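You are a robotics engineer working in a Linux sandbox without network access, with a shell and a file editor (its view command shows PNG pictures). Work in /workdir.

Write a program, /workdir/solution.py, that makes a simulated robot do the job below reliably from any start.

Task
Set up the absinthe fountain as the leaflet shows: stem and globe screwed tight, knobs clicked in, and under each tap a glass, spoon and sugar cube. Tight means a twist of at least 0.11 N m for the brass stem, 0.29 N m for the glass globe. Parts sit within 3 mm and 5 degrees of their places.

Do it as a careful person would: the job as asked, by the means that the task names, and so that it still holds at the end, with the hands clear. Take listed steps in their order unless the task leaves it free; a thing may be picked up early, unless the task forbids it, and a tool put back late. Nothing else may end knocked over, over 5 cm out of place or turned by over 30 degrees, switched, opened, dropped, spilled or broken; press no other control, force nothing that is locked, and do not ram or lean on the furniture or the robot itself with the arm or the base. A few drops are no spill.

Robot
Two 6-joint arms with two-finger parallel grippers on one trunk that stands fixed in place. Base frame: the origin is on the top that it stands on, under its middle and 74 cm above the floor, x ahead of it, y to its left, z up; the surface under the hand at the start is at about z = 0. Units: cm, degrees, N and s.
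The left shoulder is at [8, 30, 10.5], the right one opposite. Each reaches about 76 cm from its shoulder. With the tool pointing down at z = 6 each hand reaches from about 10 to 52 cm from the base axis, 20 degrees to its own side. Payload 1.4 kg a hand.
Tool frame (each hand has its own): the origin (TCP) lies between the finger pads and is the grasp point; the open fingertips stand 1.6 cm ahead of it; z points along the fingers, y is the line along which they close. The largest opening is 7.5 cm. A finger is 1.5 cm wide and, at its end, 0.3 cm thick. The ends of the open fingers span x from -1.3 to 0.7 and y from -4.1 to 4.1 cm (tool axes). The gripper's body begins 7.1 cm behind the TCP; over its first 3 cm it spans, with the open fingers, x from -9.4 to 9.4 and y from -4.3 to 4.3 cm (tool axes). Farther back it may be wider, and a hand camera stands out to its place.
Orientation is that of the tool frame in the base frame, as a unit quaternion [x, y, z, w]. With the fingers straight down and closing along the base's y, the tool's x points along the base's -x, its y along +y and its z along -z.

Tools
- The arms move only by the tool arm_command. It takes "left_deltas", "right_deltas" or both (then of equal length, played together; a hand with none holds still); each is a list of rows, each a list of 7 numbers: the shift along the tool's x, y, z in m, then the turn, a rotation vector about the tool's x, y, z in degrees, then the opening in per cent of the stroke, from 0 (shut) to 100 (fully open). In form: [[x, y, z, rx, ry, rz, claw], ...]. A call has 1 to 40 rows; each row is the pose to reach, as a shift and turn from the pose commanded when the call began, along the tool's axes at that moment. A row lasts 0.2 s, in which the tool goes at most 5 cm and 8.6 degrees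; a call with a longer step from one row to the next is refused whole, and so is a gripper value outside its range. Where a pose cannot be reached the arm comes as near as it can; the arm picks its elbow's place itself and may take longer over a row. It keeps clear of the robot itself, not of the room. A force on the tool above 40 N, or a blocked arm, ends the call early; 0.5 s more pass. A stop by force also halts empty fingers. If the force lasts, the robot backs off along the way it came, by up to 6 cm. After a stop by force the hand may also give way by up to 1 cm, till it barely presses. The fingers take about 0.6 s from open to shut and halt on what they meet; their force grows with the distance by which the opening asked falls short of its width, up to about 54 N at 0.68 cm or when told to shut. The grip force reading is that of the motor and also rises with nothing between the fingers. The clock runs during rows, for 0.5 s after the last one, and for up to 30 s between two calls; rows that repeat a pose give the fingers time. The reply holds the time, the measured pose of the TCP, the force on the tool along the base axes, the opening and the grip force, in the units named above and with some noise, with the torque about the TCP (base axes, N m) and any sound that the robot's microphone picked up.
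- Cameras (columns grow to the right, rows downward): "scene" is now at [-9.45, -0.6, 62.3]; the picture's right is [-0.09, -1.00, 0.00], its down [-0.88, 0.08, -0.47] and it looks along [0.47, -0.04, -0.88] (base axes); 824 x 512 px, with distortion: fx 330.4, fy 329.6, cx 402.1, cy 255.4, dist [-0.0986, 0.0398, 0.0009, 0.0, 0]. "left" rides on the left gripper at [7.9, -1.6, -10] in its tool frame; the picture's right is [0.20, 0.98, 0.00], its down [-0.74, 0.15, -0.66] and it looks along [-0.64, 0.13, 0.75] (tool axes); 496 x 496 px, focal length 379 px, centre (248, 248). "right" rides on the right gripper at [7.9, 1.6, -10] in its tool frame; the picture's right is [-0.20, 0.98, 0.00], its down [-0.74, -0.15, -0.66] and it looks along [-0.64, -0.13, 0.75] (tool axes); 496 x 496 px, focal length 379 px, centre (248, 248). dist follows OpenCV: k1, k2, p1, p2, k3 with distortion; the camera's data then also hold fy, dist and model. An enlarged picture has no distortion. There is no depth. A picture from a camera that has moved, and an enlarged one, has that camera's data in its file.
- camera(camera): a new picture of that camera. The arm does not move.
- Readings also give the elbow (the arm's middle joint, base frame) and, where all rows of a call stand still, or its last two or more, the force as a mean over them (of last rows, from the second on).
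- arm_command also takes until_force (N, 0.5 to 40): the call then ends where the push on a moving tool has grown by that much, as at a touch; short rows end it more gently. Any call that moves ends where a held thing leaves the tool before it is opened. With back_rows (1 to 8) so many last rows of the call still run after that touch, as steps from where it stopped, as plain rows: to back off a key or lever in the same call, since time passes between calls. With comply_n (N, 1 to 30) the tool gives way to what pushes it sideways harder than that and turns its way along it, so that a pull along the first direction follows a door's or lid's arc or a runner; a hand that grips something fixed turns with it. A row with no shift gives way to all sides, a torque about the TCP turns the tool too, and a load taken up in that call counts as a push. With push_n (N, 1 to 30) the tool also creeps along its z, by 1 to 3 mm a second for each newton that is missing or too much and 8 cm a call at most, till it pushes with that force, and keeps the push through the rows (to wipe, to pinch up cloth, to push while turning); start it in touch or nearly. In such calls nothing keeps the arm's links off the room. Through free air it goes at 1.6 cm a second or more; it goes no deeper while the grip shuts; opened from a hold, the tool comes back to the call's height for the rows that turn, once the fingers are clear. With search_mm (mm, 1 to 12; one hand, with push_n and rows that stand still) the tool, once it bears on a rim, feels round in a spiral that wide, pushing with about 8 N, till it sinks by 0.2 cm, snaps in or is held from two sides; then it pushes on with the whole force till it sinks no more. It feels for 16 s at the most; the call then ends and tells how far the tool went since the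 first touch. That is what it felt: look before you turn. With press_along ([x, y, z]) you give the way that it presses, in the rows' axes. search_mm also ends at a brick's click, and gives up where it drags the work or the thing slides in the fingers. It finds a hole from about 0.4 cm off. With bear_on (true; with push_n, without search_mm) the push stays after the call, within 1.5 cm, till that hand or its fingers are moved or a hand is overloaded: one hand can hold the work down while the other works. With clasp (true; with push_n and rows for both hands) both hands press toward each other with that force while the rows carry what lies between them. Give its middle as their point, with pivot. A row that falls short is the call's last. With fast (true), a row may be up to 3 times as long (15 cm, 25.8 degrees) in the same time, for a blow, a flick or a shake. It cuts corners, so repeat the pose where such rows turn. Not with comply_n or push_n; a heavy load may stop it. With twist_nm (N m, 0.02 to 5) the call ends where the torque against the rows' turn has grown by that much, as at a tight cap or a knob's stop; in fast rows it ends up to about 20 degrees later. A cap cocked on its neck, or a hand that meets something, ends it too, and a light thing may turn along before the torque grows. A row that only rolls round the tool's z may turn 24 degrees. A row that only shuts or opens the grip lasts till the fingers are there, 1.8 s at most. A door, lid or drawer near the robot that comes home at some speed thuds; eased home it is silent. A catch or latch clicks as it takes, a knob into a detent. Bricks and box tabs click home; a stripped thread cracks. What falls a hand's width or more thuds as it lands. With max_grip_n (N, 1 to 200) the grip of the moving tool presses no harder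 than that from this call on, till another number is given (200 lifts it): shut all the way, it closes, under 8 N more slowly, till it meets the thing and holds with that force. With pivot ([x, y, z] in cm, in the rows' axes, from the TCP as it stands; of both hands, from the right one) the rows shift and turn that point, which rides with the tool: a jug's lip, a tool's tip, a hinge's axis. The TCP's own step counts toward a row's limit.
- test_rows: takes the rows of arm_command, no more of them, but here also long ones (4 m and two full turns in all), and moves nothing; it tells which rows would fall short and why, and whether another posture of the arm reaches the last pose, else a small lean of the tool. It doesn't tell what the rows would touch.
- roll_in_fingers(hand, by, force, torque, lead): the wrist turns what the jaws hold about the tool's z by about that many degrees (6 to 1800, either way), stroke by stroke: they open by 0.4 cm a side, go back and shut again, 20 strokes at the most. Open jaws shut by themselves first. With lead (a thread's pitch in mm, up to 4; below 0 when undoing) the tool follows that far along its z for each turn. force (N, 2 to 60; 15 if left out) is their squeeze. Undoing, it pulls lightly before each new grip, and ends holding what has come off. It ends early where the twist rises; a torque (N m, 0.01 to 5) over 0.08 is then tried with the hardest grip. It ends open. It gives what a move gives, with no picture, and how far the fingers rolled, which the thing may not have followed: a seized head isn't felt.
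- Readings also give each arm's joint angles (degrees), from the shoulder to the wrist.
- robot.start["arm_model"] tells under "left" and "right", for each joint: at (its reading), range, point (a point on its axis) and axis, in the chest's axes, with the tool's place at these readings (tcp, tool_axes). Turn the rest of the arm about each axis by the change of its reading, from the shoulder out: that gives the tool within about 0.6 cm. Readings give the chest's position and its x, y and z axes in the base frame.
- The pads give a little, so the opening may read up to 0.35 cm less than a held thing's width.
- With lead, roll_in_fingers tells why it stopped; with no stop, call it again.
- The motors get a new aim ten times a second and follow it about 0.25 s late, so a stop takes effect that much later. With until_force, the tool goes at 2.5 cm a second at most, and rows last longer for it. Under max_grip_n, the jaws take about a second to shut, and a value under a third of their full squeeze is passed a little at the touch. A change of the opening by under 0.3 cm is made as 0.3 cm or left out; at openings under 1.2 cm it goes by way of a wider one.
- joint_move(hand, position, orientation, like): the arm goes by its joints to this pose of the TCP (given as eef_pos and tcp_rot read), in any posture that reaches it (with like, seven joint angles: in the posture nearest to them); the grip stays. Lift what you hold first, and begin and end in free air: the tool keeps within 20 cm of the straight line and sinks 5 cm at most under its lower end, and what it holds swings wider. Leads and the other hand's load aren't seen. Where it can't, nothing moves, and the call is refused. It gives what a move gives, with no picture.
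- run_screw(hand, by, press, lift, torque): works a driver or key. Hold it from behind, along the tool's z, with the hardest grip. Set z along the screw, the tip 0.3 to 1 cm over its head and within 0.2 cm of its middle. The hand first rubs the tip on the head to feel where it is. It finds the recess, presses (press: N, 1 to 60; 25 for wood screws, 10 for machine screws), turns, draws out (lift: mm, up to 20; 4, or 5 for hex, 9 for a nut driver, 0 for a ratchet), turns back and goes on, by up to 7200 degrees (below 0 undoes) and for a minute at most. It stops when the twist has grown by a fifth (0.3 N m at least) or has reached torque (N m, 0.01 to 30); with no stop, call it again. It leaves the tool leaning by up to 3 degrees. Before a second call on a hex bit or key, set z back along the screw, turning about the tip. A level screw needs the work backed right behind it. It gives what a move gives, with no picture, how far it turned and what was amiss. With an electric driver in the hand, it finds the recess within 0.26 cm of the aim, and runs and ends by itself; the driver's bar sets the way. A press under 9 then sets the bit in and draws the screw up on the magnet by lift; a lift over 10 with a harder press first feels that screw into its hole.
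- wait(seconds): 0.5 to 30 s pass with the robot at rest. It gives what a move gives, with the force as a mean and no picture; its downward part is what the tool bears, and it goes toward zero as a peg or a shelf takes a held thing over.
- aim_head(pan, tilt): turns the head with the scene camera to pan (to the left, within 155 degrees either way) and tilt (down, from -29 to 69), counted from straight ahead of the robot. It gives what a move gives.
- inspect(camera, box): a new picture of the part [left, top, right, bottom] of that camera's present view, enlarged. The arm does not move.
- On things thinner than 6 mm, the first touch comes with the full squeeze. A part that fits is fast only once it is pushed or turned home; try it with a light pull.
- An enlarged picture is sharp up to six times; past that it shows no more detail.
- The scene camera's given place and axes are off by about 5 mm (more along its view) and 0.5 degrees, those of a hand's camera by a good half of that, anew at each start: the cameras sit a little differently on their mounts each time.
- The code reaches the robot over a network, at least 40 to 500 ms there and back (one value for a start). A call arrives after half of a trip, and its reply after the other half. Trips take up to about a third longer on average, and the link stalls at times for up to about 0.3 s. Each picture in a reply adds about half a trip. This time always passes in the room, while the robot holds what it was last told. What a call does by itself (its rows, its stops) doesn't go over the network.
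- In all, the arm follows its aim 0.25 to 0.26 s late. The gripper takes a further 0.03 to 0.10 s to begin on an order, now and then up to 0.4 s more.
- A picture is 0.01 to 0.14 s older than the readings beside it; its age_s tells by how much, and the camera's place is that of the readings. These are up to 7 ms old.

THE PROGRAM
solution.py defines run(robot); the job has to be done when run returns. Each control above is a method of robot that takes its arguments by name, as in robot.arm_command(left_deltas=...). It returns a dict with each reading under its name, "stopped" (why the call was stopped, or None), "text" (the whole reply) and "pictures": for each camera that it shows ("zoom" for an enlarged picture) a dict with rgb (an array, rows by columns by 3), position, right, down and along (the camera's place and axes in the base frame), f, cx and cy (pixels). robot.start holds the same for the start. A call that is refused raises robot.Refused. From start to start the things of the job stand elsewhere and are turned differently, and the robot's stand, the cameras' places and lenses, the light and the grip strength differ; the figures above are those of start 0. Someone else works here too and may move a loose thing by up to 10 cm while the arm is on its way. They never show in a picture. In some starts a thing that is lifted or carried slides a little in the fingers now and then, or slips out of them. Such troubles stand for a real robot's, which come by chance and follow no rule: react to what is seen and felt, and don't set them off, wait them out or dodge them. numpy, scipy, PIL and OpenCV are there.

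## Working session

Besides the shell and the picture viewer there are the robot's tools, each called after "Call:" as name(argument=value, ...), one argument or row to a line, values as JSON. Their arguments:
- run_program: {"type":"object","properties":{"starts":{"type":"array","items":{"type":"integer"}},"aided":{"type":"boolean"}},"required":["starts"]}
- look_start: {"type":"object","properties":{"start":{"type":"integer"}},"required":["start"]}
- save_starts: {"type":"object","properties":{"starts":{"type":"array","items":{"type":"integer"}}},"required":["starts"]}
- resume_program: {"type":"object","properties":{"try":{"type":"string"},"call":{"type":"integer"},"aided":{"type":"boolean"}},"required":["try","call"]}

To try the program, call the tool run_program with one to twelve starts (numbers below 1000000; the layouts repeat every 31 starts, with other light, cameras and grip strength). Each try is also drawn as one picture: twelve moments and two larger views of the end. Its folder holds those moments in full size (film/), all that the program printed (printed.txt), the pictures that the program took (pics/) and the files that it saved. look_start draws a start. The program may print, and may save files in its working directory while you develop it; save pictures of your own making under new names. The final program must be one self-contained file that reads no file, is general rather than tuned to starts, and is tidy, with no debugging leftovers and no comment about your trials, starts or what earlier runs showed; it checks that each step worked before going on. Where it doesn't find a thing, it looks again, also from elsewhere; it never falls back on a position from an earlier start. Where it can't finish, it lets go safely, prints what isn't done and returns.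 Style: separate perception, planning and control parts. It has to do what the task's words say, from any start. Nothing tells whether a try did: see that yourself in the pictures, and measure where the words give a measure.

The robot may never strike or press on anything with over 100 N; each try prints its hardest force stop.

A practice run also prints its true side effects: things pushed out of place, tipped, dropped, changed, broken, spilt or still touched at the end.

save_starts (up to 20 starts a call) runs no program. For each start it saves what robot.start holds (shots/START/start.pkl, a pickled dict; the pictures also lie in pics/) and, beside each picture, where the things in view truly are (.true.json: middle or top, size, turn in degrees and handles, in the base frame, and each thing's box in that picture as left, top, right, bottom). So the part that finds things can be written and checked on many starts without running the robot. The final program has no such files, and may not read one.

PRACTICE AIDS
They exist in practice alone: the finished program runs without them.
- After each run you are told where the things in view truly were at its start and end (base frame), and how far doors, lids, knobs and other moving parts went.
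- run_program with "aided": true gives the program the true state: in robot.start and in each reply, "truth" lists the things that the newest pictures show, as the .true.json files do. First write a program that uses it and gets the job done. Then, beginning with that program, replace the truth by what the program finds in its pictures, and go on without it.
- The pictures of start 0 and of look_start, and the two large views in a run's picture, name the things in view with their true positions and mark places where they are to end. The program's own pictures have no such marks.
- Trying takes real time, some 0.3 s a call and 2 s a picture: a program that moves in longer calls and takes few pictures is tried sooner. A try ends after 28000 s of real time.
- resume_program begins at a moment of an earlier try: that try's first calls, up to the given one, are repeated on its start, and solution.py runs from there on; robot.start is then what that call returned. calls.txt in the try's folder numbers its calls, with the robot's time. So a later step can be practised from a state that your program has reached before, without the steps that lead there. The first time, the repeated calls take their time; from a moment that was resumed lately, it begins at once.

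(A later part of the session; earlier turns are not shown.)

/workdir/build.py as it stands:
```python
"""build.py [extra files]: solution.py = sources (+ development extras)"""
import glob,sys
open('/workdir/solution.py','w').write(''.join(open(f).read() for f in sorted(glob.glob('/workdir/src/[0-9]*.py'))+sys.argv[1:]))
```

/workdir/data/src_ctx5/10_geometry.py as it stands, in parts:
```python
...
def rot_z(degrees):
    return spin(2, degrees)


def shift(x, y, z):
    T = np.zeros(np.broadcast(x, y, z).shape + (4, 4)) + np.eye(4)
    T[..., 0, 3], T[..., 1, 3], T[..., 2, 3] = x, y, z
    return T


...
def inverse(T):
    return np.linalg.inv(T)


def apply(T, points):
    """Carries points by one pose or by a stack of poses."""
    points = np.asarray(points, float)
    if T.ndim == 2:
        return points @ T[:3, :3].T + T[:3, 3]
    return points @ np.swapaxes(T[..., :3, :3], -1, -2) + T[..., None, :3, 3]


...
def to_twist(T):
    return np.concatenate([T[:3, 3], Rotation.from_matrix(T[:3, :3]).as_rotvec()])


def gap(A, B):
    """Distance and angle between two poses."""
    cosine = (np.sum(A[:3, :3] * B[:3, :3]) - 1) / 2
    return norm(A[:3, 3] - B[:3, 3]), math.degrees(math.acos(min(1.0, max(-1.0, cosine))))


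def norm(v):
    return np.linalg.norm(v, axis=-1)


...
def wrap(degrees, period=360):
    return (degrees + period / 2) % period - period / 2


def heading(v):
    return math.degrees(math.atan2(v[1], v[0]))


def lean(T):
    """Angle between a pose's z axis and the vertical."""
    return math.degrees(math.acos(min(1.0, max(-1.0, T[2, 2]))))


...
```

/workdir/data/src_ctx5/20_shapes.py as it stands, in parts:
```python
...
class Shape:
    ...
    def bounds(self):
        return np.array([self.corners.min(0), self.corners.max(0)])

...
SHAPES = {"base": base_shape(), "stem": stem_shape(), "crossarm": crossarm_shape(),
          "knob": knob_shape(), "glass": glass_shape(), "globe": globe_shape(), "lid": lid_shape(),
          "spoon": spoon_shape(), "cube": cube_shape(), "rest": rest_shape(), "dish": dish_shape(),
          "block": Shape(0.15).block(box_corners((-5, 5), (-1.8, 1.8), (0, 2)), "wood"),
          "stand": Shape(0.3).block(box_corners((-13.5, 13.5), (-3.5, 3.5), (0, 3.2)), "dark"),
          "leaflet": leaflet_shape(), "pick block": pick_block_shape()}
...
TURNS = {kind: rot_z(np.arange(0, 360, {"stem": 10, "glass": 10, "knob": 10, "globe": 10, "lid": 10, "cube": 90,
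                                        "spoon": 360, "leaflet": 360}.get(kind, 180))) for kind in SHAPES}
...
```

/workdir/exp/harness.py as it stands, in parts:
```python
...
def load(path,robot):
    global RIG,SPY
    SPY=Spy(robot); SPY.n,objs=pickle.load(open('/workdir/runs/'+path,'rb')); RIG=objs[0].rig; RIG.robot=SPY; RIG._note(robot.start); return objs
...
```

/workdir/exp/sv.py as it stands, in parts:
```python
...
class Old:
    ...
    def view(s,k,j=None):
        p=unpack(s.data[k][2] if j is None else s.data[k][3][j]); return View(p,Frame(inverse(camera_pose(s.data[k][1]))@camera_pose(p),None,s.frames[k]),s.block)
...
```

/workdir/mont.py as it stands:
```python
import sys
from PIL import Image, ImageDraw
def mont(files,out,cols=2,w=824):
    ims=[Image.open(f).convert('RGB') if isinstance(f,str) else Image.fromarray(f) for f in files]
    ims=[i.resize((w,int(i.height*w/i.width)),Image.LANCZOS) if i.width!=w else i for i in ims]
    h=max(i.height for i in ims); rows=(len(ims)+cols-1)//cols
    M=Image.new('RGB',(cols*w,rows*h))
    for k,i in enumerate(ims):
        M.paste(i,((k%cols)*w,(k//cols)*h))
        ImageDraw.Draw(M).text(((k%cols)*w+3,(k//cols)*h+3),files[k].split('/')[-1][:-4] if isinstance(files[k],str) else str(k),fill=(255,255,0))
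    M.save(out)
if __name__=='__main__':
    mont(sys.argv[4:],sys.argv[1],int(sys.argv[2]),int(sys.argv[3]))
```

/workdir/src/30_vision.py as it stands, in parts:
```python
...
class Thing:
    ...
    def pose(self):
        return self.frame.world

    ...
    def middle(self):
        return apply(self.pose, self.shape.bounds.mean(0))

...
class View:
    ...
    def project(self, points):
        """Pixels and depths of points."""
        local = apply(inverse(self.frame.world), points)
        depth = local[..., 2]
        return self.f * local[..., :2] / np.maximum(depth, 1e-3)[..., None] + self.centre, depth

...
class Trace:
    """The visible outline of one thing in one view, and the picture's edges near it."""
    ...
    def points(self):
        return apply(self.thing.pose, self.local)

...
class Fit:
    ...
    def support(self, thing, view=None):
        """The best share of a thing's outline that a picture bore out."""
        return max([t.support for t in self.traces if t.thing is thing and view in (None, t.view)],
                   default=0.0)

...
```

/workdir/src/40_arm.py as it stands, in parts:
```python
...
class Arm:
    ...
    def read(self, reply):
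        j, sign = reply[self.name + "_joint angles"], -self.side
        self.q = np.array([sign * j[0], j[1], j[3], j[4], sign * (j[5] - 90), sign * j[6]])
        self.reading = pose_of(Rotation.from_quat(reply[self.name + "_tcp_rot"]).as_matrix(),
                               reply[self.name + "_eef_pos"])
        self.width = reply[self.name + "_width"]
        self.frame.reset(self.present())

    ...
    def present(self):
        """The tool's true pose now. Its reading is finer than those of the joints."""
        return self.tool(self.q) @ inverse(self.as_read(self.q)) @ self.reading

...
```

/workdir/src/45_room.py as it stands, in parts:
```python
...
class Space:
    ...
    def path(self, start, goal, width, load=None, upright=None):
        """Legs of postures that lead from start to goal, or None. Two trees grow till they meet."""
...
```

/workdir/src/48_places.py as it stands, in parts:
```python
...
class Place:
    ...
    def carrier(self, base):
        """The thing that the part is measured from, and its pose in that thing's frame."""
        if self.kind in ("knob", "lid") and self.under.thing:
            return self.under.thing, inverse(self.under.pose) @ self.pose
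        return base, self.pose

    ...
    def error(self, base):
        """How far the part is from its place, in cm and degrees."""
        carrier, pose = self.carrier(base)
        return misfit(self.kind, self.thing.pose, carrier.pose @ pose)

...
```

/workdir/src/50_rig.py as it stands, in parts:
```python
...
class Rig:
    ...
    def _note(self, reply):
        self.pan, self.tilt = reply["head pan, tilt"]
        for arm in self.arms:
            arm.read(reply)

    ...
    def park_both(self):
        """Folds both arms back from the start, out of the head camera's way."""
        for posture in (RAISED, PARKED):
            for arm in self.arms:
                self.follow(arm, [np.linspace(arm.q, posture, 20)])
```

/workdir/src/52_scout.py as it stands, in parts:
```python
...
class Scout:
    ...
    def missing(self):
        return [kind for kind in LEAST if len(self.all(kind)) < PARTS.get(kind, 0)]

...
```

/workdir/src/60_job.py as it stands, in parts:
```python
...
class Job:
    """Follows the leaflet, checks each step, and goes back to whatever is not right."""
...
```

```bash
    """Follows the leaflet, checks each step, and goes back to whatever is not right."""

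    def __init__(self, robot):
        self.rig = Rig(robot)
        self.scout = Scout(self.rig)
        self.base, self.things = self.scout.base, self.scout.things
        self.planner = Planner(self.rig.arms, self.things, self.rig.head_pose[:3, 3])
        self.hands = Hands(self.rig, self.planner, self.base)
        self.places, self.last_seen = leaflet_places(), {}
        self.staged = False

    def run(self):
        setbacks = collections.Counter()
        self.rig.park_both()
        while max(setbacks.values(), default=0) < PATIENCE:
            place = next((place for place in self.places if not place.done), None)
            try:
                self.find_all(place)
                if place:
                    self.fill(place)
                elif self.finish():
                    return
            except Setback as setback:
                print(f"Setback: {setback}")
                setbacks[place] += 1
                self.recover(setback)
        self.give_up()

    # Finding

    def find_all(self, place):
        """Makes sure that the parts are known, at least those for this place."""
        if self.base not in self.things:
            self.scout.find_base()
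            self.scout.survey(LEAST)
            self.last_seen = dict.fromkeys(self.scout.missing(), self.base.position)
        if self.last_seen or (place and place.kind in self.scout.missing()):
            self.look_again()
        if not len(self.planner.table):
            self.planner.mark_out()
        if place and not place.thing and not self.loose(place.kind):
            raise Setback(f"no {place.kind} was found")

    def look_again(self):
        """Looks for missing parts near where they were, then all round, then from above with the hands."""
        scout, hands, places = self.scout, self.hands, self.last_seen
        self.last_seen = {}
        for parked in (False, True):
            for kind in set(scout.missing()) & set(places):
                for arm in self.rig.arms if parked else ():
                    hands.rise(arm, 8 * (norm(arm.q - PARKED) > 8))
                    hands.park(arm)
                self.rig.face(places[kind])
                scout.gather(scout.head_sight(self.rig.pan), [kind], around(places[kind], 15), True)
        if scout.missing():
            scout.survey(scout.missing(), True)
        for spot in scout.blind_spots(next(iter(places.values()), self.base.position))[:14]:
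            if not scout.missing():
                break
            arm = min(self.rig.arms, key=lambda arm: norm(arm.foot[:3, 3] - spot))
            hands.bring_out(arm, self.base)
            for posture in self.planner.viewpoints(arm, spot)[:1]:
                hands.travel(arm, posture, opening=OPENING)
                scout.gather(scout.hand_sight(arm), scout.missing(), around(spot, 22), True)

    def loose(self, kind):
        return [thing for thing in self.scout.all(kind) if all(place.thing is not thing for place in self.places)]

    def guides(self, place):
        """What the cameras go by near a place: the base, the stem and what the part rests on."""
        near = dict.fromkeys([self.places[0], place.under])
        return [self.base] + [other.thing for other in near if other and other is not place and other.thing]

    # The steps

    def fill(self, place):
        """Does what is still to do at a place, or at a like one that is better done first."""
        if not self.staged:
            self.staged = True
            for thing, spot in hemmed_in(self.planner, self.base, self.places):
                self.hands.set_down(*self.hands.bring(thing, spot))
        if place.thing is None:
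            free = [other for other in self.places if other.kind == place.kind and other.thing is None]
            held = [arm.held for arm in self.rig.arms if arm.held]
            if held and held[0].kind != place.kind:
                return self.put_aside(held[0])
            thing, place = choose(self.planner, self.base, held or self.loose(place.kind), free)
            arm = self.insert(thing, place)
        elif place.kind not in (*TIGHT, "knob"):
            arm = self.adjust(place)
        if place.kind in TIGHT:
            arm = self.hands.screw(place.thing, TIGHT[place.kind], self.guides(place))
            place.seat(place.thing, self.base)
        elif place.kind == "knob":
            arm, snapped = self.hands.click(place.thing, self.guides(place))
            place.seat(place.thing, self.base)
        place.done = True
        self.review(arm)
        if not place.done:
            raise Setback(f"the {place.kind} is not quite in its place")

    def insert(self, thing, place):
        """Brings a part to its place and leaves it there, not yet turned or pushed home."""
        hands, guides = self.hands, self.guides(place)
        arm, goal = hands.bring(thing, place.goal(self.base))
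        if place.kind in TIGHT:
            hands.line_up(arm, goal, 1.15, guides)
            hands.feel_in(arm, goal, 0.75, 0.25)
        elif place.kind == "crossarm":
            hands.line_up(arm, goal, 4.5, guides)
            hands.lower(arm, goal, 3.3)
            hands.feel_in(arm, goal, 3.0, 0.15)
        elif place.kind == "knob":
            place.under.thing.frame.reset(spread=FREEDOM["crossarm"])
            hands.line_up(arm, goal, 1.7, guides, 0.05)
            for height in (1.2, 0.7, 0.2):
                hands.lower(arm, goal, height)
        else:
            hands.line_up(arm, goal, 1.1 if place.kind == "lid" else 0.7, guides)
            hands.lower(arm, goal, 0.03 if place.kind == "glass" else 0.1)
        try:
            hands.let_go(arm)
        finally:
            if not arm.held:
                place.seat(thing, self.base, 0.15 * (place.kind in (*TIGHT, "knob")))
        return arm

    def adjust(self, place):
        """Puts right a part that is nearly in its place."""
        hands, thing, guides = self.hands, place.thing, self.guides(place)
        knobs = [other.thing for other in self.places if other.kind == "knob" and other.done]
        if place.kind == "crossarm" and knobs:
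            return hands.swing(thing, knobs, guides + [thing])
        hold, goal = hands.hold_on([thing])[1], place.goal(self.base)
        goal = goal.only(np.argmin([gap(thing.pose, pose)[1] for pose in goal.poses]))
        hands.take(thing, hold, 0.6, guides)
        place.thing = None
        hands.set_down(hold.arm, goal, guides, 0.1)
        place.seat(thing, self.base)
        return hold.arm

    def put_aside(self, thing):
        stops = self.planner.stops(thing, Goal(thing.pose))[0][:100]
        self.hands.set_down(*self.hands.bring(thing, Goal(stops[:, None] @ TURNS[thing.kind])))

    # Checking

    def review(self, arm=None):
        """Measures the base and the parts on it anew, and notes which are not in their places."""
        rig, base = self.rig, self.base
        filled = [place for place in self.places if place.thing]
        parts = [place.thing for place in filled]
        rig.face(base.position)
        frame = rig.head_frame()
        views = [rig.head_view(frame, np.vstack([thing.corners() for thing in [base] + parts]))]
        views += [rig.hand_view(arm)] if arm else []
        stand(base, base.pose, 0.3, 2)
        for place in filled:
            place.thing.frame.reset(spread=FREEDOM[place.kind])
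        self.hands.look(arm or rig.arms[0], [base] + parts, views)
        self.scout.fix_base()
        self.hands.confirm(base, views)
        for place in filled:
            self.hands.confirm(place.thing, views, 0.3)
            later = any(other.under is place and not other.done for other in self.places)
            leeway = 4 if place.kind == "crossarm" and later and self.places[-3].thing is None else 1.2
            place.done = place.done and place.is_right(base, leeway)

    def finish(self):
        for arm in self.rig.arms:
            self.hands.park(arm)
        self.review()
        return all(place.done for place in self.places)

    # Setbacks

    def recover(self, setback):
        """Gets the hands clear after a setback, and forgets what is not where it was."""
        try:
            if isinstance(setback, Lost):
                self.forget(setback.thing)
            for arm in self.rig.arms:
                self.rig.relax(arm)
                if arm.held and arm.width < arm.grip.width / 2:
                    self.forget(arm.held)
                    arm.held = None
                if arm.held:
                    self.hands.rise(arm, 3)
                    self.hands.look_in_hand(arm)
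                elif arm.engaged:
                    self.hands.let_go(arm)
        except Setback as further:
            print(f"Setback: {further}")

    def forget(self, thing):
        if thing is self.base:
            return self.scout.find_base()
        self.last_seen[thing.kind] = thing.middle
        self.things.remove(thing)
        for place in self.places:
            if place.thing is thing:
                place.thing, place.done = None, False

    def give_up(self):
        """Lets go safely and says what is not done."""
        for arm in self.rig.arms:
            with contextlib.suppress(Setback):
                if arm.held:
                    self.put_aside(arm.held)
                self.hands.park(arm)
        print("Not done:", ", ".join(place.kind for place in self.places if not place.done) or "the last check")


def run(robot):
    Job(robot).run()
EOF
sed -i 's/^import copy$/import contextlib\nimport copy/' src/00_head.py
sed -i 's/^        self.opening = OPENING$/        self.opening, self.engaged = OPENING, False/' src/40_arm.py
sed -i 's/def views(self, arm, points, close=False)/def views(self, arm, points)/' src/55_hands.py
python -c "from dev import *"
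```

```text
(no output)
```

```bash
cd /workdir && python - <<'EOF'
def sub(path,a,b):
    s=open(path).read(); assert s.count(a)==1,(path,a); open(path,'w').write(s.replace(a,b))
j='src/60_job.py'
sub(j,'''        self.rig.park_both()
        while max''','''        while max''')
sub(j,'''    Job(robot).run()''','''    job = Job(robot)
    job.rig.park_both()
    job.run()''')
EOF
cat > exp/hj.py <<'EOF'

# ---- development harness ----
import pickle,os,time,sys,traceback,types
np.set_printoptions(precision=2,suppress=True,linewidth=200)
KIND={'marble base':'base','brass stem':'stem','brass crossarm':'crossarm','green tap knob':'knob','absinthe glass':'glass','glass globe':'globe','brass lid':'lid','slotted spoon':'spoon','sugar cube':'cube'}
def log(*a): print(f'[{SPY.n}]',*a,file=open('log.txt','a'))
def say(*a): print(f'[{SPY.n}]',*a); log(*a)
class Spy:
    def __init__(s,robot): s.r=robot; s.start=robot.start; s.Refused=robot.Refused; s.n=0; s.truth=[]; s.last=robot.start; s.head=[]
    def __getattr__(s,name):
        if name.startswith('__'): raise AttributeError(name)
        def f(**k):
            s.n+=1; r=getattr(s.r,name)(**k); s.last=r
            if r.get('truth'):
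                s.truth=r['truth']
                if k.get('camera')=='scene': s.head=r['truth']
            if r.get('stopped'): log('stopped:',r['stopped'])
            x=[l for l in r.get('text','').split('\n') if l and not l.startswith(('left_','right_','left joints','right joints','stops so','chest','head','time','stopped'))]
            if x and name=='arm_command': log('NOTE',x)
            return r
        return f
def draw(view,things,others=()):
    im=view.rgb.copy()
    for th in things:
        t=Trace(view,th,list(others)+list(things),300)
        if len(t):
            for p,r in zip(view.project(t.points())[0]-.5,t.rim): cv2.circle(im,(int(p[0]*16),int(p[1]*16)),11,(0,255,255) if r else (255,0,255),-1,cv2.LINE_AA,4)
    return im
_Fit=Fit; SPY=None; JOB=None
class Fit(_Fit):
    quiet=False
    def __init__(s,pairs,others=(),*a,**k):
        before={id(t):t.pose for _,t in pairs}; t0=time.process_time()
        super().__init__(pairs,others,*a,**k)
        if SPY is None or Fit.quiet or not pairs: return
        views=list({id(v):v for v,_ in pairs}.values()); os.makedirs('fits',exist_ok=True)
        if not os.path.exists(f'fits/{SPY.n:04d}.jpg'):
            ims=[draw(v,[t for w,t in pairs if w is v],s.others) for v in views[:3]]; h=max(i.shape[0] for i in ims)
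            cv2.imwrite(f'fits/{SPY.n:04d}.jpg',np.hstack([np.pad(i,((0,h-i.shape[0]),(0,0),(0,0))) for i in ims])[...,::-1],[1,80])
        things=list({id(t):t for _,t in pairs}.values())
        log(f'   fit {time.process_time()-t0:.1f}s',*[f"{t.kind} {'/'.join('%.2f'%s.support(t,v) for v in views)} mv {gap(before[id(t)],t.pose)[0]:.2f},{gap(before[id(t)],t.pose)[1]:.1f};" for t in things],*[f'tool {to_twist(inverse(a.frame.expected)@a.frame.pose)*[1,1,1,57,57,57]}' for a in JOB.rig.arms if a.frame in s.frames])
_agreement=agreement
def agreement(views,thing,others):
    r=_agreement(views,thing,others); log(f'      agree {thing.kind} {r[0]:.2f} seen {r[1]:.2f}'); return r
def wrap_method(cls,name,before=None,after=None):
    old=getattr(cls,name)
    def f(s,*a,**k):
        if before: before(s,*a,**k)
        r=old(s,*a,**k)
        if after: after(s,r,*a,**k)
        return r
    setattr(cls,name,f)
def brief(x):
    if isinstance(x,Thing): return f'{x.kind}{x.middle.round(1)}'
    if isinstance(x,Arm): return x.name
    if isinstance(x,Hold): return f'{x.arm.name} tilt {180-lean(x.grasp):.0f} at {x.grasp[:3,3].round(1)}'
    if isinstance(x,(int,float)): return f'{x:.2f}'
    if isinstance(x,Goal): return f'goal{x.pose[:3,3].round(1)}'
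    return ''
for _n in 'calibrate reach take carry line_up lower feel_in let_go set_down swing click screw tighten park rise'.split():
    wrap_method(Hands,_n,lambda s,*a,_n=_n,**k: log(_n,*map(brief,a)))
def _q(s,*a,**k): Fit.quiet=True
def _ex(s,r,thing,known): Fit.quiet=False; log(f'   cand {thing.kind} {r:.2f}',thing.middle.round(1))
wrap_method(Sight,'examine',_q,_ex)
def save(name):
    os.makedirs('ck',exist_ok=True); r=JOB.rig.robot; JOB.rig.robot=None; pickle.dump((SPY.n,JOB),open(f'ck/{name}.pkl','wb')); JOB.rig.robot=r
def _start(s,place): save(f'{SPY.n:04d}'); log('== PLACE',place and place.kind,f'cpu {time.process_time():.0f}')
wrap_method(Job,'find_all',_start)
wrap_method(Job,'look_again',lambda s: say('look again',s.scout.missing()),lambda s,r: say('still missing',s.scout.missing()))
def true_errors():
    b=[t for t in SPY.head if 'marble' in t['name']]
    if not b: return {}
    b=b[0]; yaw=b['yaw']+180*round(wrap(heading(JOB.base.pose[:3,0])-b['yaw'])/180); B=shift(*b['centre'][:2],0)@rot_z(yaw); out={}
    for p in JOB.places:
        want=apply(p.pose,SHAPES[p.kind].bounds.mean(0)*[0,1,1]); c=[(norm(apply(inverse(B),t['centre'])-want),i,t) for i,t in enumerate(SPY.head) if KIND.get(t['name'])==p.kind]
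        if p.thing and c:
            t=min(c)[2]; out[p]=f"{(apply(inverse(B),t['centre'])-want).round(2)}"+(f"{wrap(t['yaw']-yaw,90):.1f}" if len(TURNS[p.kind])<5 else '')+f"t{t['tilt']:.0f}"
    return out
def _rev(s,r,arm=None):
    tr=true_errors(); L=[]
    for p in s.places:
        if p.thing:
            c,P=p.carrier(s.base); m=SHAPES[p.kind].bounds.mean(0); d=apply(inverse(s.base.pose),apply(p.thing.pose,m))-apply(p.pose,m)
            L.append(f"{p.kind}{'' if p.done else '!'} {d.round(2)}{p.error(s.base)[1]:.1f}"+(f' TRUE {tr[p]}' if p in tr else ''))
    log('REVIEW',*L,sep='\n        ')
wrap_method(Job,'review',None,_rev)
wrap_method(Job,'fill',None,lambda s,r,p: print(f'{p.kind}@{SPY.n}',end=' '))
def _rec(s,e):
    tb=e.__traceback__; w=[]
    while tb: w+=[tb.tb_frame.f_code.co_name]*(tb.tb_frame.f_code.co_name!='f'); tb=tb.tb_next
    say('  ^ at','>'.join(w[1:])); log('SETBACK',e); save(f'{SPY.n:04d}x')
wrap_method(Job,'recover',_rec)
_m=types.ModuleType('sol'); sys.modules['sol']=_m
for _n,_v in list(globals().items()):
    if isinstance(_v,type) and _v.__module__==__name__: _v.__module__='sol'; setattr(_m,_v.__name__,_v)
def run(robot):
    global SPY,JOB
    SPY=Spy(robot); t0=time.time()
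    try:
        if robot.start['time_s']>0:
            SPY.n,JOB=pickle.load(open('/workdir/runs/'+open('/workdir/resume.txt').read().strip(),'rb')); JOB.rig.robot=SPY; JOB.rig._note(robot.start)
        else:
            JOB=Job(SPY); JOB.rig.park_both()
        JOB.run()
    except Exception as e:
        print('CRASH',''.join(traceback.format_exc().splitlines(True)[-7:])); log(traceback.format_exc()); save('crash')
    print(f'\nEND calls {SPY.n} real {time.time()-t0:.0f}s cpu {time.process_time():.0f}s sim {SPY.last.get("time_s")}')
EOF
cat >> dev.py <<'EOF'
def ck(run,name): return pickle.load(open(f'/workdir/runs/{run}/ck/{name}.pkl','rb'))[1]
EOF
python build.py exp/hj.py && python -c "import solution"; df -h /workdir | tail -1; du -sh runs
```

```text
/dev/vda        252G  3.1G   79G   4% /
1.3G	runs
```

Call:
run_program(
  starts=[0,3],
  aided=true,
)

```text
start 0: the program ran to its end; ended at 498 s after 205 calls; force stops 0; side effects: none; picture: runs/041_start0/film.png
truly, at the start (base frame, cm): marble base middle [24.1, -12.0, 2.6], turned 123.0 degrees; brass lid middle [44.0, 15.3, 1.9], turned 40.0 degrees; absinthe glass middle [26.5, 36.5, 5.0], turned -99.0 degrees; slotted spoon middle [43.4, -19.4, 1.7], turned -15.0 degrees; sugar cube middle [44.3, 3.2, 1.2], turned -74.0 degrees; absinthe glass middle [35.3, 25.8, 5.0], turned -146.0 degrees; slotted spoon middle [49.1, -20.9, 1.7], turned -15.0 degrees; sugar cube middle [45.8, -0.9, 1.2], turned -64.0 degrees; brass stem middle [54.3, -35.9, 1.5], turned 14.0 degrees; green tap knob middle [34.2, -41.8, 0.9], turned 171.0 degrees; green tap knob middle [42.7, -7.8, 0.9], turned 90.0 degrees; glass globe middle [31.7, 11.8, 5.6], turned -153.0 degrees; small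 wooden block middle [40.5, -31.5, 1.0], turned 0.0 degrees; spoon rest middle [46.6, -18.9, 0.8], turned -105.0 degrees; pick block middle [33.5, 51.0, 1.3], turned 0.0 degrees; cocktail pick middle [25.5, 51.0, 6.9], turned 90.0 degrees
truly, at the end (base frame, cm): marble base middle [24.1, -12.0, 2.6], turned 123.0 degrees; brass crossarm middle [19.5, -43.5, 1.5], turned 134.0 degrees; absinthe glass middle [26.5, 36.5, 5.0], turned -99.0 degrees; slotted spoon middle [43.4, -19.4, 1.7], turned -15.0 degrees; sugar cube middle [44.3, 3.2, 1.2], turned -74.0 degrees; slotted spoon middle [49.1, -20.9, 1.7], turned -15.0 degrees; sugar cube middle [45.8, -0.9, 1.2], turned -64.0 degrees; brass stem middle [24.1, -12.0, 12.2], turned 124.0 degrees; green tap knob middle [34.2, -41.8, 0.9], turned 171.0 degrees; green tap knob middle [42.7, -7.8, 0.9], turned 90.0 degrees; sugar dish middle [45.1, 1.1, 0.4], turned -69.0 degrees; spoon rest middle [46.6, -18.9, 0.8], turned -105.0 degrees; small wooden block middle [40.5, -31.5, 1.0], turned 0.0 degrees; fountain leaflet middle [64.1, -9.0, 13.3], turned -90.0 degrees
CRASH   File "solution.py", line 2648, in f
    if after: after(s,r,*a,**k)
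              ~~~~~^^^^^^^^^^^^
  File "solution.py", line 2683, in _rev
    log('REVIEW',*L,sep='\n        ')
    ~~~^^^^^^^^^^^^^^^^^^^^^^^^^^^^^^
TypeError: log() got an unexpected keyword argument 'sep'


END calls 205 real 329s cpu 34s sim None

start 3: the program ran to its end; ended at 347 s after 162 calls; force stops 0; side effects: none; picture: runs/041_start3/film.png
truly, at the start (base frame, cm): marble base middle [32.7, -6.1, 2.6], turned -89.0 degrees; brass crossarm middle [34.8, -46.6, 1.5], turned 7.0 degrees; brass lid middle [36.7, 31.8, 1.9], turned 31.0 degrees; absinthe glass middle [25.1, 15.1, 5.0], turned 17.0 degrees; slotted spoon middle [42.9, -18.2, 1.7], turned 5.0 degrees; sugar cube middle [44.8, -0.2, 1.2], turned -83.0 degrees; absinthe glass middle [25.8, 34.2, 5.0], turned 7.0 degrees; slotted spoon middle [48.7, -17.7, 1.7], turned 5.0 degrees; sugar cube middle [45.8, -4.5, 1.2], turned -73.0 degrees; brass stem middle [22.6, -20.9, 1.5], turned 87.0 degrees; green tap knob middle [15.5, -10.3, 0.9], turned -121.0 degrees; green tap knob middle [26.3, -35.9, 0.9], turned -55.0 degrees; glass globe middle [45.7, 15.4, 5.6], turned 15.0 degrees; small wooden block middle [40.5, -31.5, 1.0], turned 0.0 degrees; spoon rest middle [45.7, -16.6, 0.8], turned -85.0 degrees; pick block middle [33.5, 51.0, 1.3], turned 0.0 degrees
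truly, at the end (base frame, cm): marble base middle [32.7, -6.1, 2.6], turned -89.0 degrees; brass crossarm middle [34.8, -46.6, 1.5], turned 7.0 degrees; brass lid middle [36.7, 31.8, 1.9], turned 31.0 degrees; absinthe glass middle [25.1, 15.1, 5.0], turned 17.0 degrees; slotted spoon middle [42.9, -18.2, 1.7], turned 5.0 degrees; sugar cube middle [44.8, -0.2, 1.2], turned -83.0 degrees; absinthe glass middle [25.8, 34.2, 5.0], turned 7.0 degrees; slotted spoon middle [48.7, -17.7, 1.7], turned 5.0 degrees; sugar cube middle [45.8, -4.5, 1.2], turned -73.0 degrees; brass stem middle [32.7, -6.1, 12.2], turned -137.0 degrees; green tap knob middle [15.5, -10.3, 0.9], turned -121.0 degrees; green tap knob middle [26.3, -35.9, 0.9], turned -55.0 degrees; glass globe middle [45.7, 15.4, 5.6], turned 15.0 degrees; sugar dish middle [45.3, -2.3, 0.4], turned -78.0 degrees; spoon rest middle [45.7, -16.6, 0.8], turned -85.0 degrees; small wooden block middle [40.5, -31.5, 1.0], turned 0.0 degrees
CRASH   File "solution.py", line 2648, in f
    if after: after(s,r,*a,**k)
              ~~~~~^^^^^^^^^^^^
  File "solution.py", line 2683, in _rev
    log('REVIEW',*L,sep='\n        ')
    ~~~^^^^^^^^^^^^^^^^^^^^^^^^^^^^^^
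TypeError: log() got an unexpected keyword argument 'sep'


END calls 162 real 249s cpu 32s sim None
```

```bash
cd /workdir && sed -i "s/^def log(\*a): print(f'\[{SPY.n}\]',\*a,file=open('log.txt','a'))/def log(*a,**k): print(f'[{SPY.n}]',*a,file=open('log.txt','a'),**k)/" exp/hj.py && grep -v "cand" runs/041_start0/log.txt | cut -c1-170 | head -90; sed -n '95,205p' runs/041_start0/calls.txt | cut -c1-90 | awk 'NR%4==0'
```

```text
[4] == PLACE stem cpu 1
[10]    fit 0.3s base 0.80 mv 0.72,0.2;
[25]    fit 0.1s rest 0.56 mv 0.27,0.0;
[31] park left
[31] calibrate right stem[ 54.6 -36.2   1.5]
[33]    fit 0.1s fingers 0.89 mv 0.00,0.0;
[33]    fit 0.2s base 0.83 mv 0.00,0.0; tool [ 0.53 -0.55  0.09 -2.66  3.3   3.05]
[35]    fit 0.1s fingers 0.83 mv 0.00,0.0;
[35]    fit 0.1s base 0.84 mv 0.00,0.1; tool [-0.13  0.09 -0.01  0.    0.31 -0.01]
[37]    fit 0.1s fingers 0.80 mv 0.00,0.0;
[37]    fit 0.1s base 0.84 mv 0.00,0.0; tool [-0.1  -0.04 -0.15  0.5  -0.18 -0.25]
[39]    fit 0.1s fingers 0.87 mv 0.00,0.0;
[39]    fit 0.1s base 0.81 mv 0.00,0.0; tool [-0.02  0.04  0.01 -0.14  0.09  0.22]
[41]    fit 0.1s fingers 0.89 mv 0.00,0.0;
[41]    fit 0.1s base 0.81 mv 0.00,0.0; tool [-0.08 -0.15  0.15  0.4   0.16 -0.23]
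[41] park left
[41] take stem[ 54.6 -36.2   1.5] right tilt 112 at [-0.5  0.   6.6]
[41] reach stem[ 54.6 -36.2   1.5] right tilt 112 at [-0.5  0.   6.6] 
[46]    fit 0.3s stem 0.78/0.76 mv 0.02,0.1; tool [-0.13 -0.04  0.01 -0.09 -0.21 -0.23]
[56]    fit 0.2s stem 0.74/0.72 mv 0.16,0.3; tool [ 0.09 -0.19  0.    0.06 -0.25  0.14]
[56]       agree stem 0.74 seen 1.59
[56]    fit 0.1s stem 0.74/0.71 mv 0.02,0.2;
[56]       agree stem 0.75 seen 1.60
[56] carry right goal[13.9  7.9  1.6]
[58] set_down right goal[13.9  7.9  1.6]
[58] line_up right goal[13.9  7.9  1.6] 0.70  0.40
[62]    fit 0.3s stem 0.80/0.76 mv 0.16,0.2; tool [ 0.04 -0.    0.05  0.01  0.19 -0.05]
[62]       agree stem 0.75 seen 1.16
[62]    fit 0.2s stem 0.80/0.75 mv 0.06,0.1;
[62]       agree stem 0.78 seen 1.16
[69]    fit 0.3s stem 0.79/0.74 mv 0.04,0.2; tool [ 0.04  0.    0.05  0.    0.2  -0.05]
[69]       agree stem 0.76 seen 1.15
[69]    fit 0.1s stem 0.79/0.74 mv 0.01,0.0;
[69]       agree stem 0.77 seen 1.15
[69] lower right goal[13.9  7.9  1.6] 0.03
[74] let_go right 
[76] park right
[77] calibrate left stem[18.  15.   1.5]
[79]    fit 0.1s fingers 0.87 mv 0.00,0.0;
[79]    fit 0.2s base 0.82 mv 0.00,0.0; tool [-0.    0.11  0.07  0.41 -0.5   0.91]
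[81]    fit 0.1s fingers 0.89 mv 0.00,0.0;
[81]    fit 0.1s base 0.83 mv 0.00,0.0; tool [ 0.04 -0.05  0.22  0.12  0.22 -0.03]
[83]    fit 0.1s fingers 0.87 mv 0.00,0.0;
[83]    fit 0.1s base 0.82 mv 0.00,0.0; tool [ 0.02 -0.03 -0.08  0.1   0.18  0.35]
[85]    fit 0.1s fingers 0.89 mv 0.00,0.0;
[85]    fit 0.1s base 0.84 mv 0.00,0.0; tool [-0.19  0.05 -0.03 -0.19 -0.24  0.  ]
[87]    fit 0.1s fingers 0.87 mv 0.00,0.0;
[87]    fit 0.1s base 0.81 mv 0.00,0.0; tool [ 0.06  0.04 -0.1  -0.09  0.02 -0.15]
[87] park right
[87] take stem[18.  15.   1.5] left tilt 62 at [-0.5  0.   7.1]
[87] reach stem[18.  15.   1.5] left tilt 62 at [-0.5  0.   7.1] 
[90]    fit 0.3s stem 0.85/0.86 mv 0.23,0.6; tool [-0.02  0.06  0.01 -0.11 -0.21  0.07]
[98]    fit 0.3s stem 0.87/0.80 mv 0.16,0.6; tool [ 0.    0.03 -0.   -0.07 -0.03  0.08]
[98]       agree stem 0.81 seen 1.27
[98]    fit 0.1s stem 0.87/0.79 mv 0.02,0.1;
[98]       agree stem 0.84 seen 1.25
[98] carry left goal[ 24.5 -11.9   4.4]
[100] line_up left goal[ 24.5 -11.9   4.4] 1.15 
[104]    fit 0.4s base 0.80/0.82 mv 0.00,0.0; stem 0.56/0.73 mv 0.21,0.4; tool [ 0.13 -0.07 -0.09  0.22  0.45 -0.05]
[104]       agree base 0.82 seen 0.62
[104]       agree stem 0.67 seen 1.28
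[104]    fit 0.2s stem 0.55/0.73 mv 0.03,0.4;
[104]       agree stem 0.68 seen 1.30
[111]    fit 0.4s base 0.80/0.83 mv 0.00,0.0; stem 0.56/0.74 mv 0.25,0.6; tool [ 0.08 -0.22  0.01  0.29  0.32  0.17]
[111]       agree base 0.82 seen 0.69
[111]       agree stem 0.68 seen 1.32
[111]    fit 0.2s stem 0.56/0.74 mv 0.01,0.1;
[111]       agree stem 0.68 seen 1.31
[118]    fit 0.4s base 0.81/0.82 mv 0.00,0.0; stem 0.57/0.74 mv 0.08,0.2; tool [ 0.01 -0.02 -0.04  0.09  0.21  0.05]
[118]       agree base 0.82 seen 0.69
[118]       agree stem 0.68 seen 1.31
[118]    fit 0.2s stem 0.56/0.78 mv 0.02,0.1;
[118]       agree stem 0.70 seen 1.25
[125]    fit 0.4s base 0.80/0.83 mv 0.00,0.0; stem 0.56/0.75 mv 0.06,0.1; tool [ 0.02 -0.04 -0.01  0.05  0.19  0.05]
[125]       agree base 0.82 seen 0.69
[125]       agree stem 0.68 seen 1.29
[125]    fit 0.3s stem 0.56/0.75 mv 0.01,0.0;
[125]       agree stem 0.69 seen 1.28
[125] feel_in left goal[ 24.5 -11.9   4.4] 0.75 0.25
[128] let_go left
[130] screw stem[ 24.5 -11.9  12.3] 0.30 
[130] park right
[130] reach stem[ 24.5 -11.9  12.3] left tilt 52 at [-0.2 -0.2  7. ] 
[133]    fit 0.3s base 0.00/0.82 mv 0.00,0.0; stem 0.00/0.83 mv 0.23,0.1; tool [ 0.01 -0.15  0.04  0.06  0.11 -0.27]
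[179] stopped: stopped in row 12 (left hand): the torque grew by the amount asked; the commanded pose is now the measured one
[182] tighten stem[ 24.5 -11.9  12.5] left tilt 52 at [-0.2 -0.2  7. ]  0.30
[201] let_go left
[205]    fit 0.3s base 0.82/0.77 mv 0.03,0.0; stem 0.00/0.86 mv 0.07,0.1; tool [-0.03 -0.06 -0.08 -0.04 -0.01 -0.14]
[205]       agree base 0.81 seen 0.91
[205]       agree stem 0.86 seen 0.94
98 215.9 s camera
102 229.7 s camera
106 235.3 s arm_command
110 240.2 s inspect
114 246.3 s arm_command
118 250.4 s camera
122 257.1 s arm_command
126 262.6 s arm_command
130 272.8 s arm_command
134 281.4 s arm_command
138 288.0 s arm_command
142 304.4 s arm_command
146 321.0 s arm_command
150 337.1 s arm_command
154 353.8 s arm_command
158 370.1 s arm_command
162 385.9 s arm_command
166 401.7 s arm_command
170 417.9 s arm_command
174 434.1 s arm_command
178 450.1 s arm_command
182 462.4 s arm_command
186 468.4 s arm_command
190 474.0 s arm_command
194 479.8 s arm_command
198 486.5 s arm_command
202 494.2 s arm_command
```

```bash
cd /workdir && python - <<'EOF'
s=open('exp/hj.py').read()
s=s.replace("def _q(s,","""def _ease(s,r,arm,q,*a,**k): log('      ease F',r.get(arm.name+'_mean force',r[arm.name+'_contact_force']),'M',r[arm.name+'_torque'],'tcp',arm.present()[:3,3],'yaw %.1f'%heading(arm.present()[:3,1]))
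wrap_method(Rig,'ease',None,_ease)
def _q(s,""",1)
open('exp/hj.py','w').write(s)
EOF
python build.py exp/hj.py
```

```text
(no output)
```

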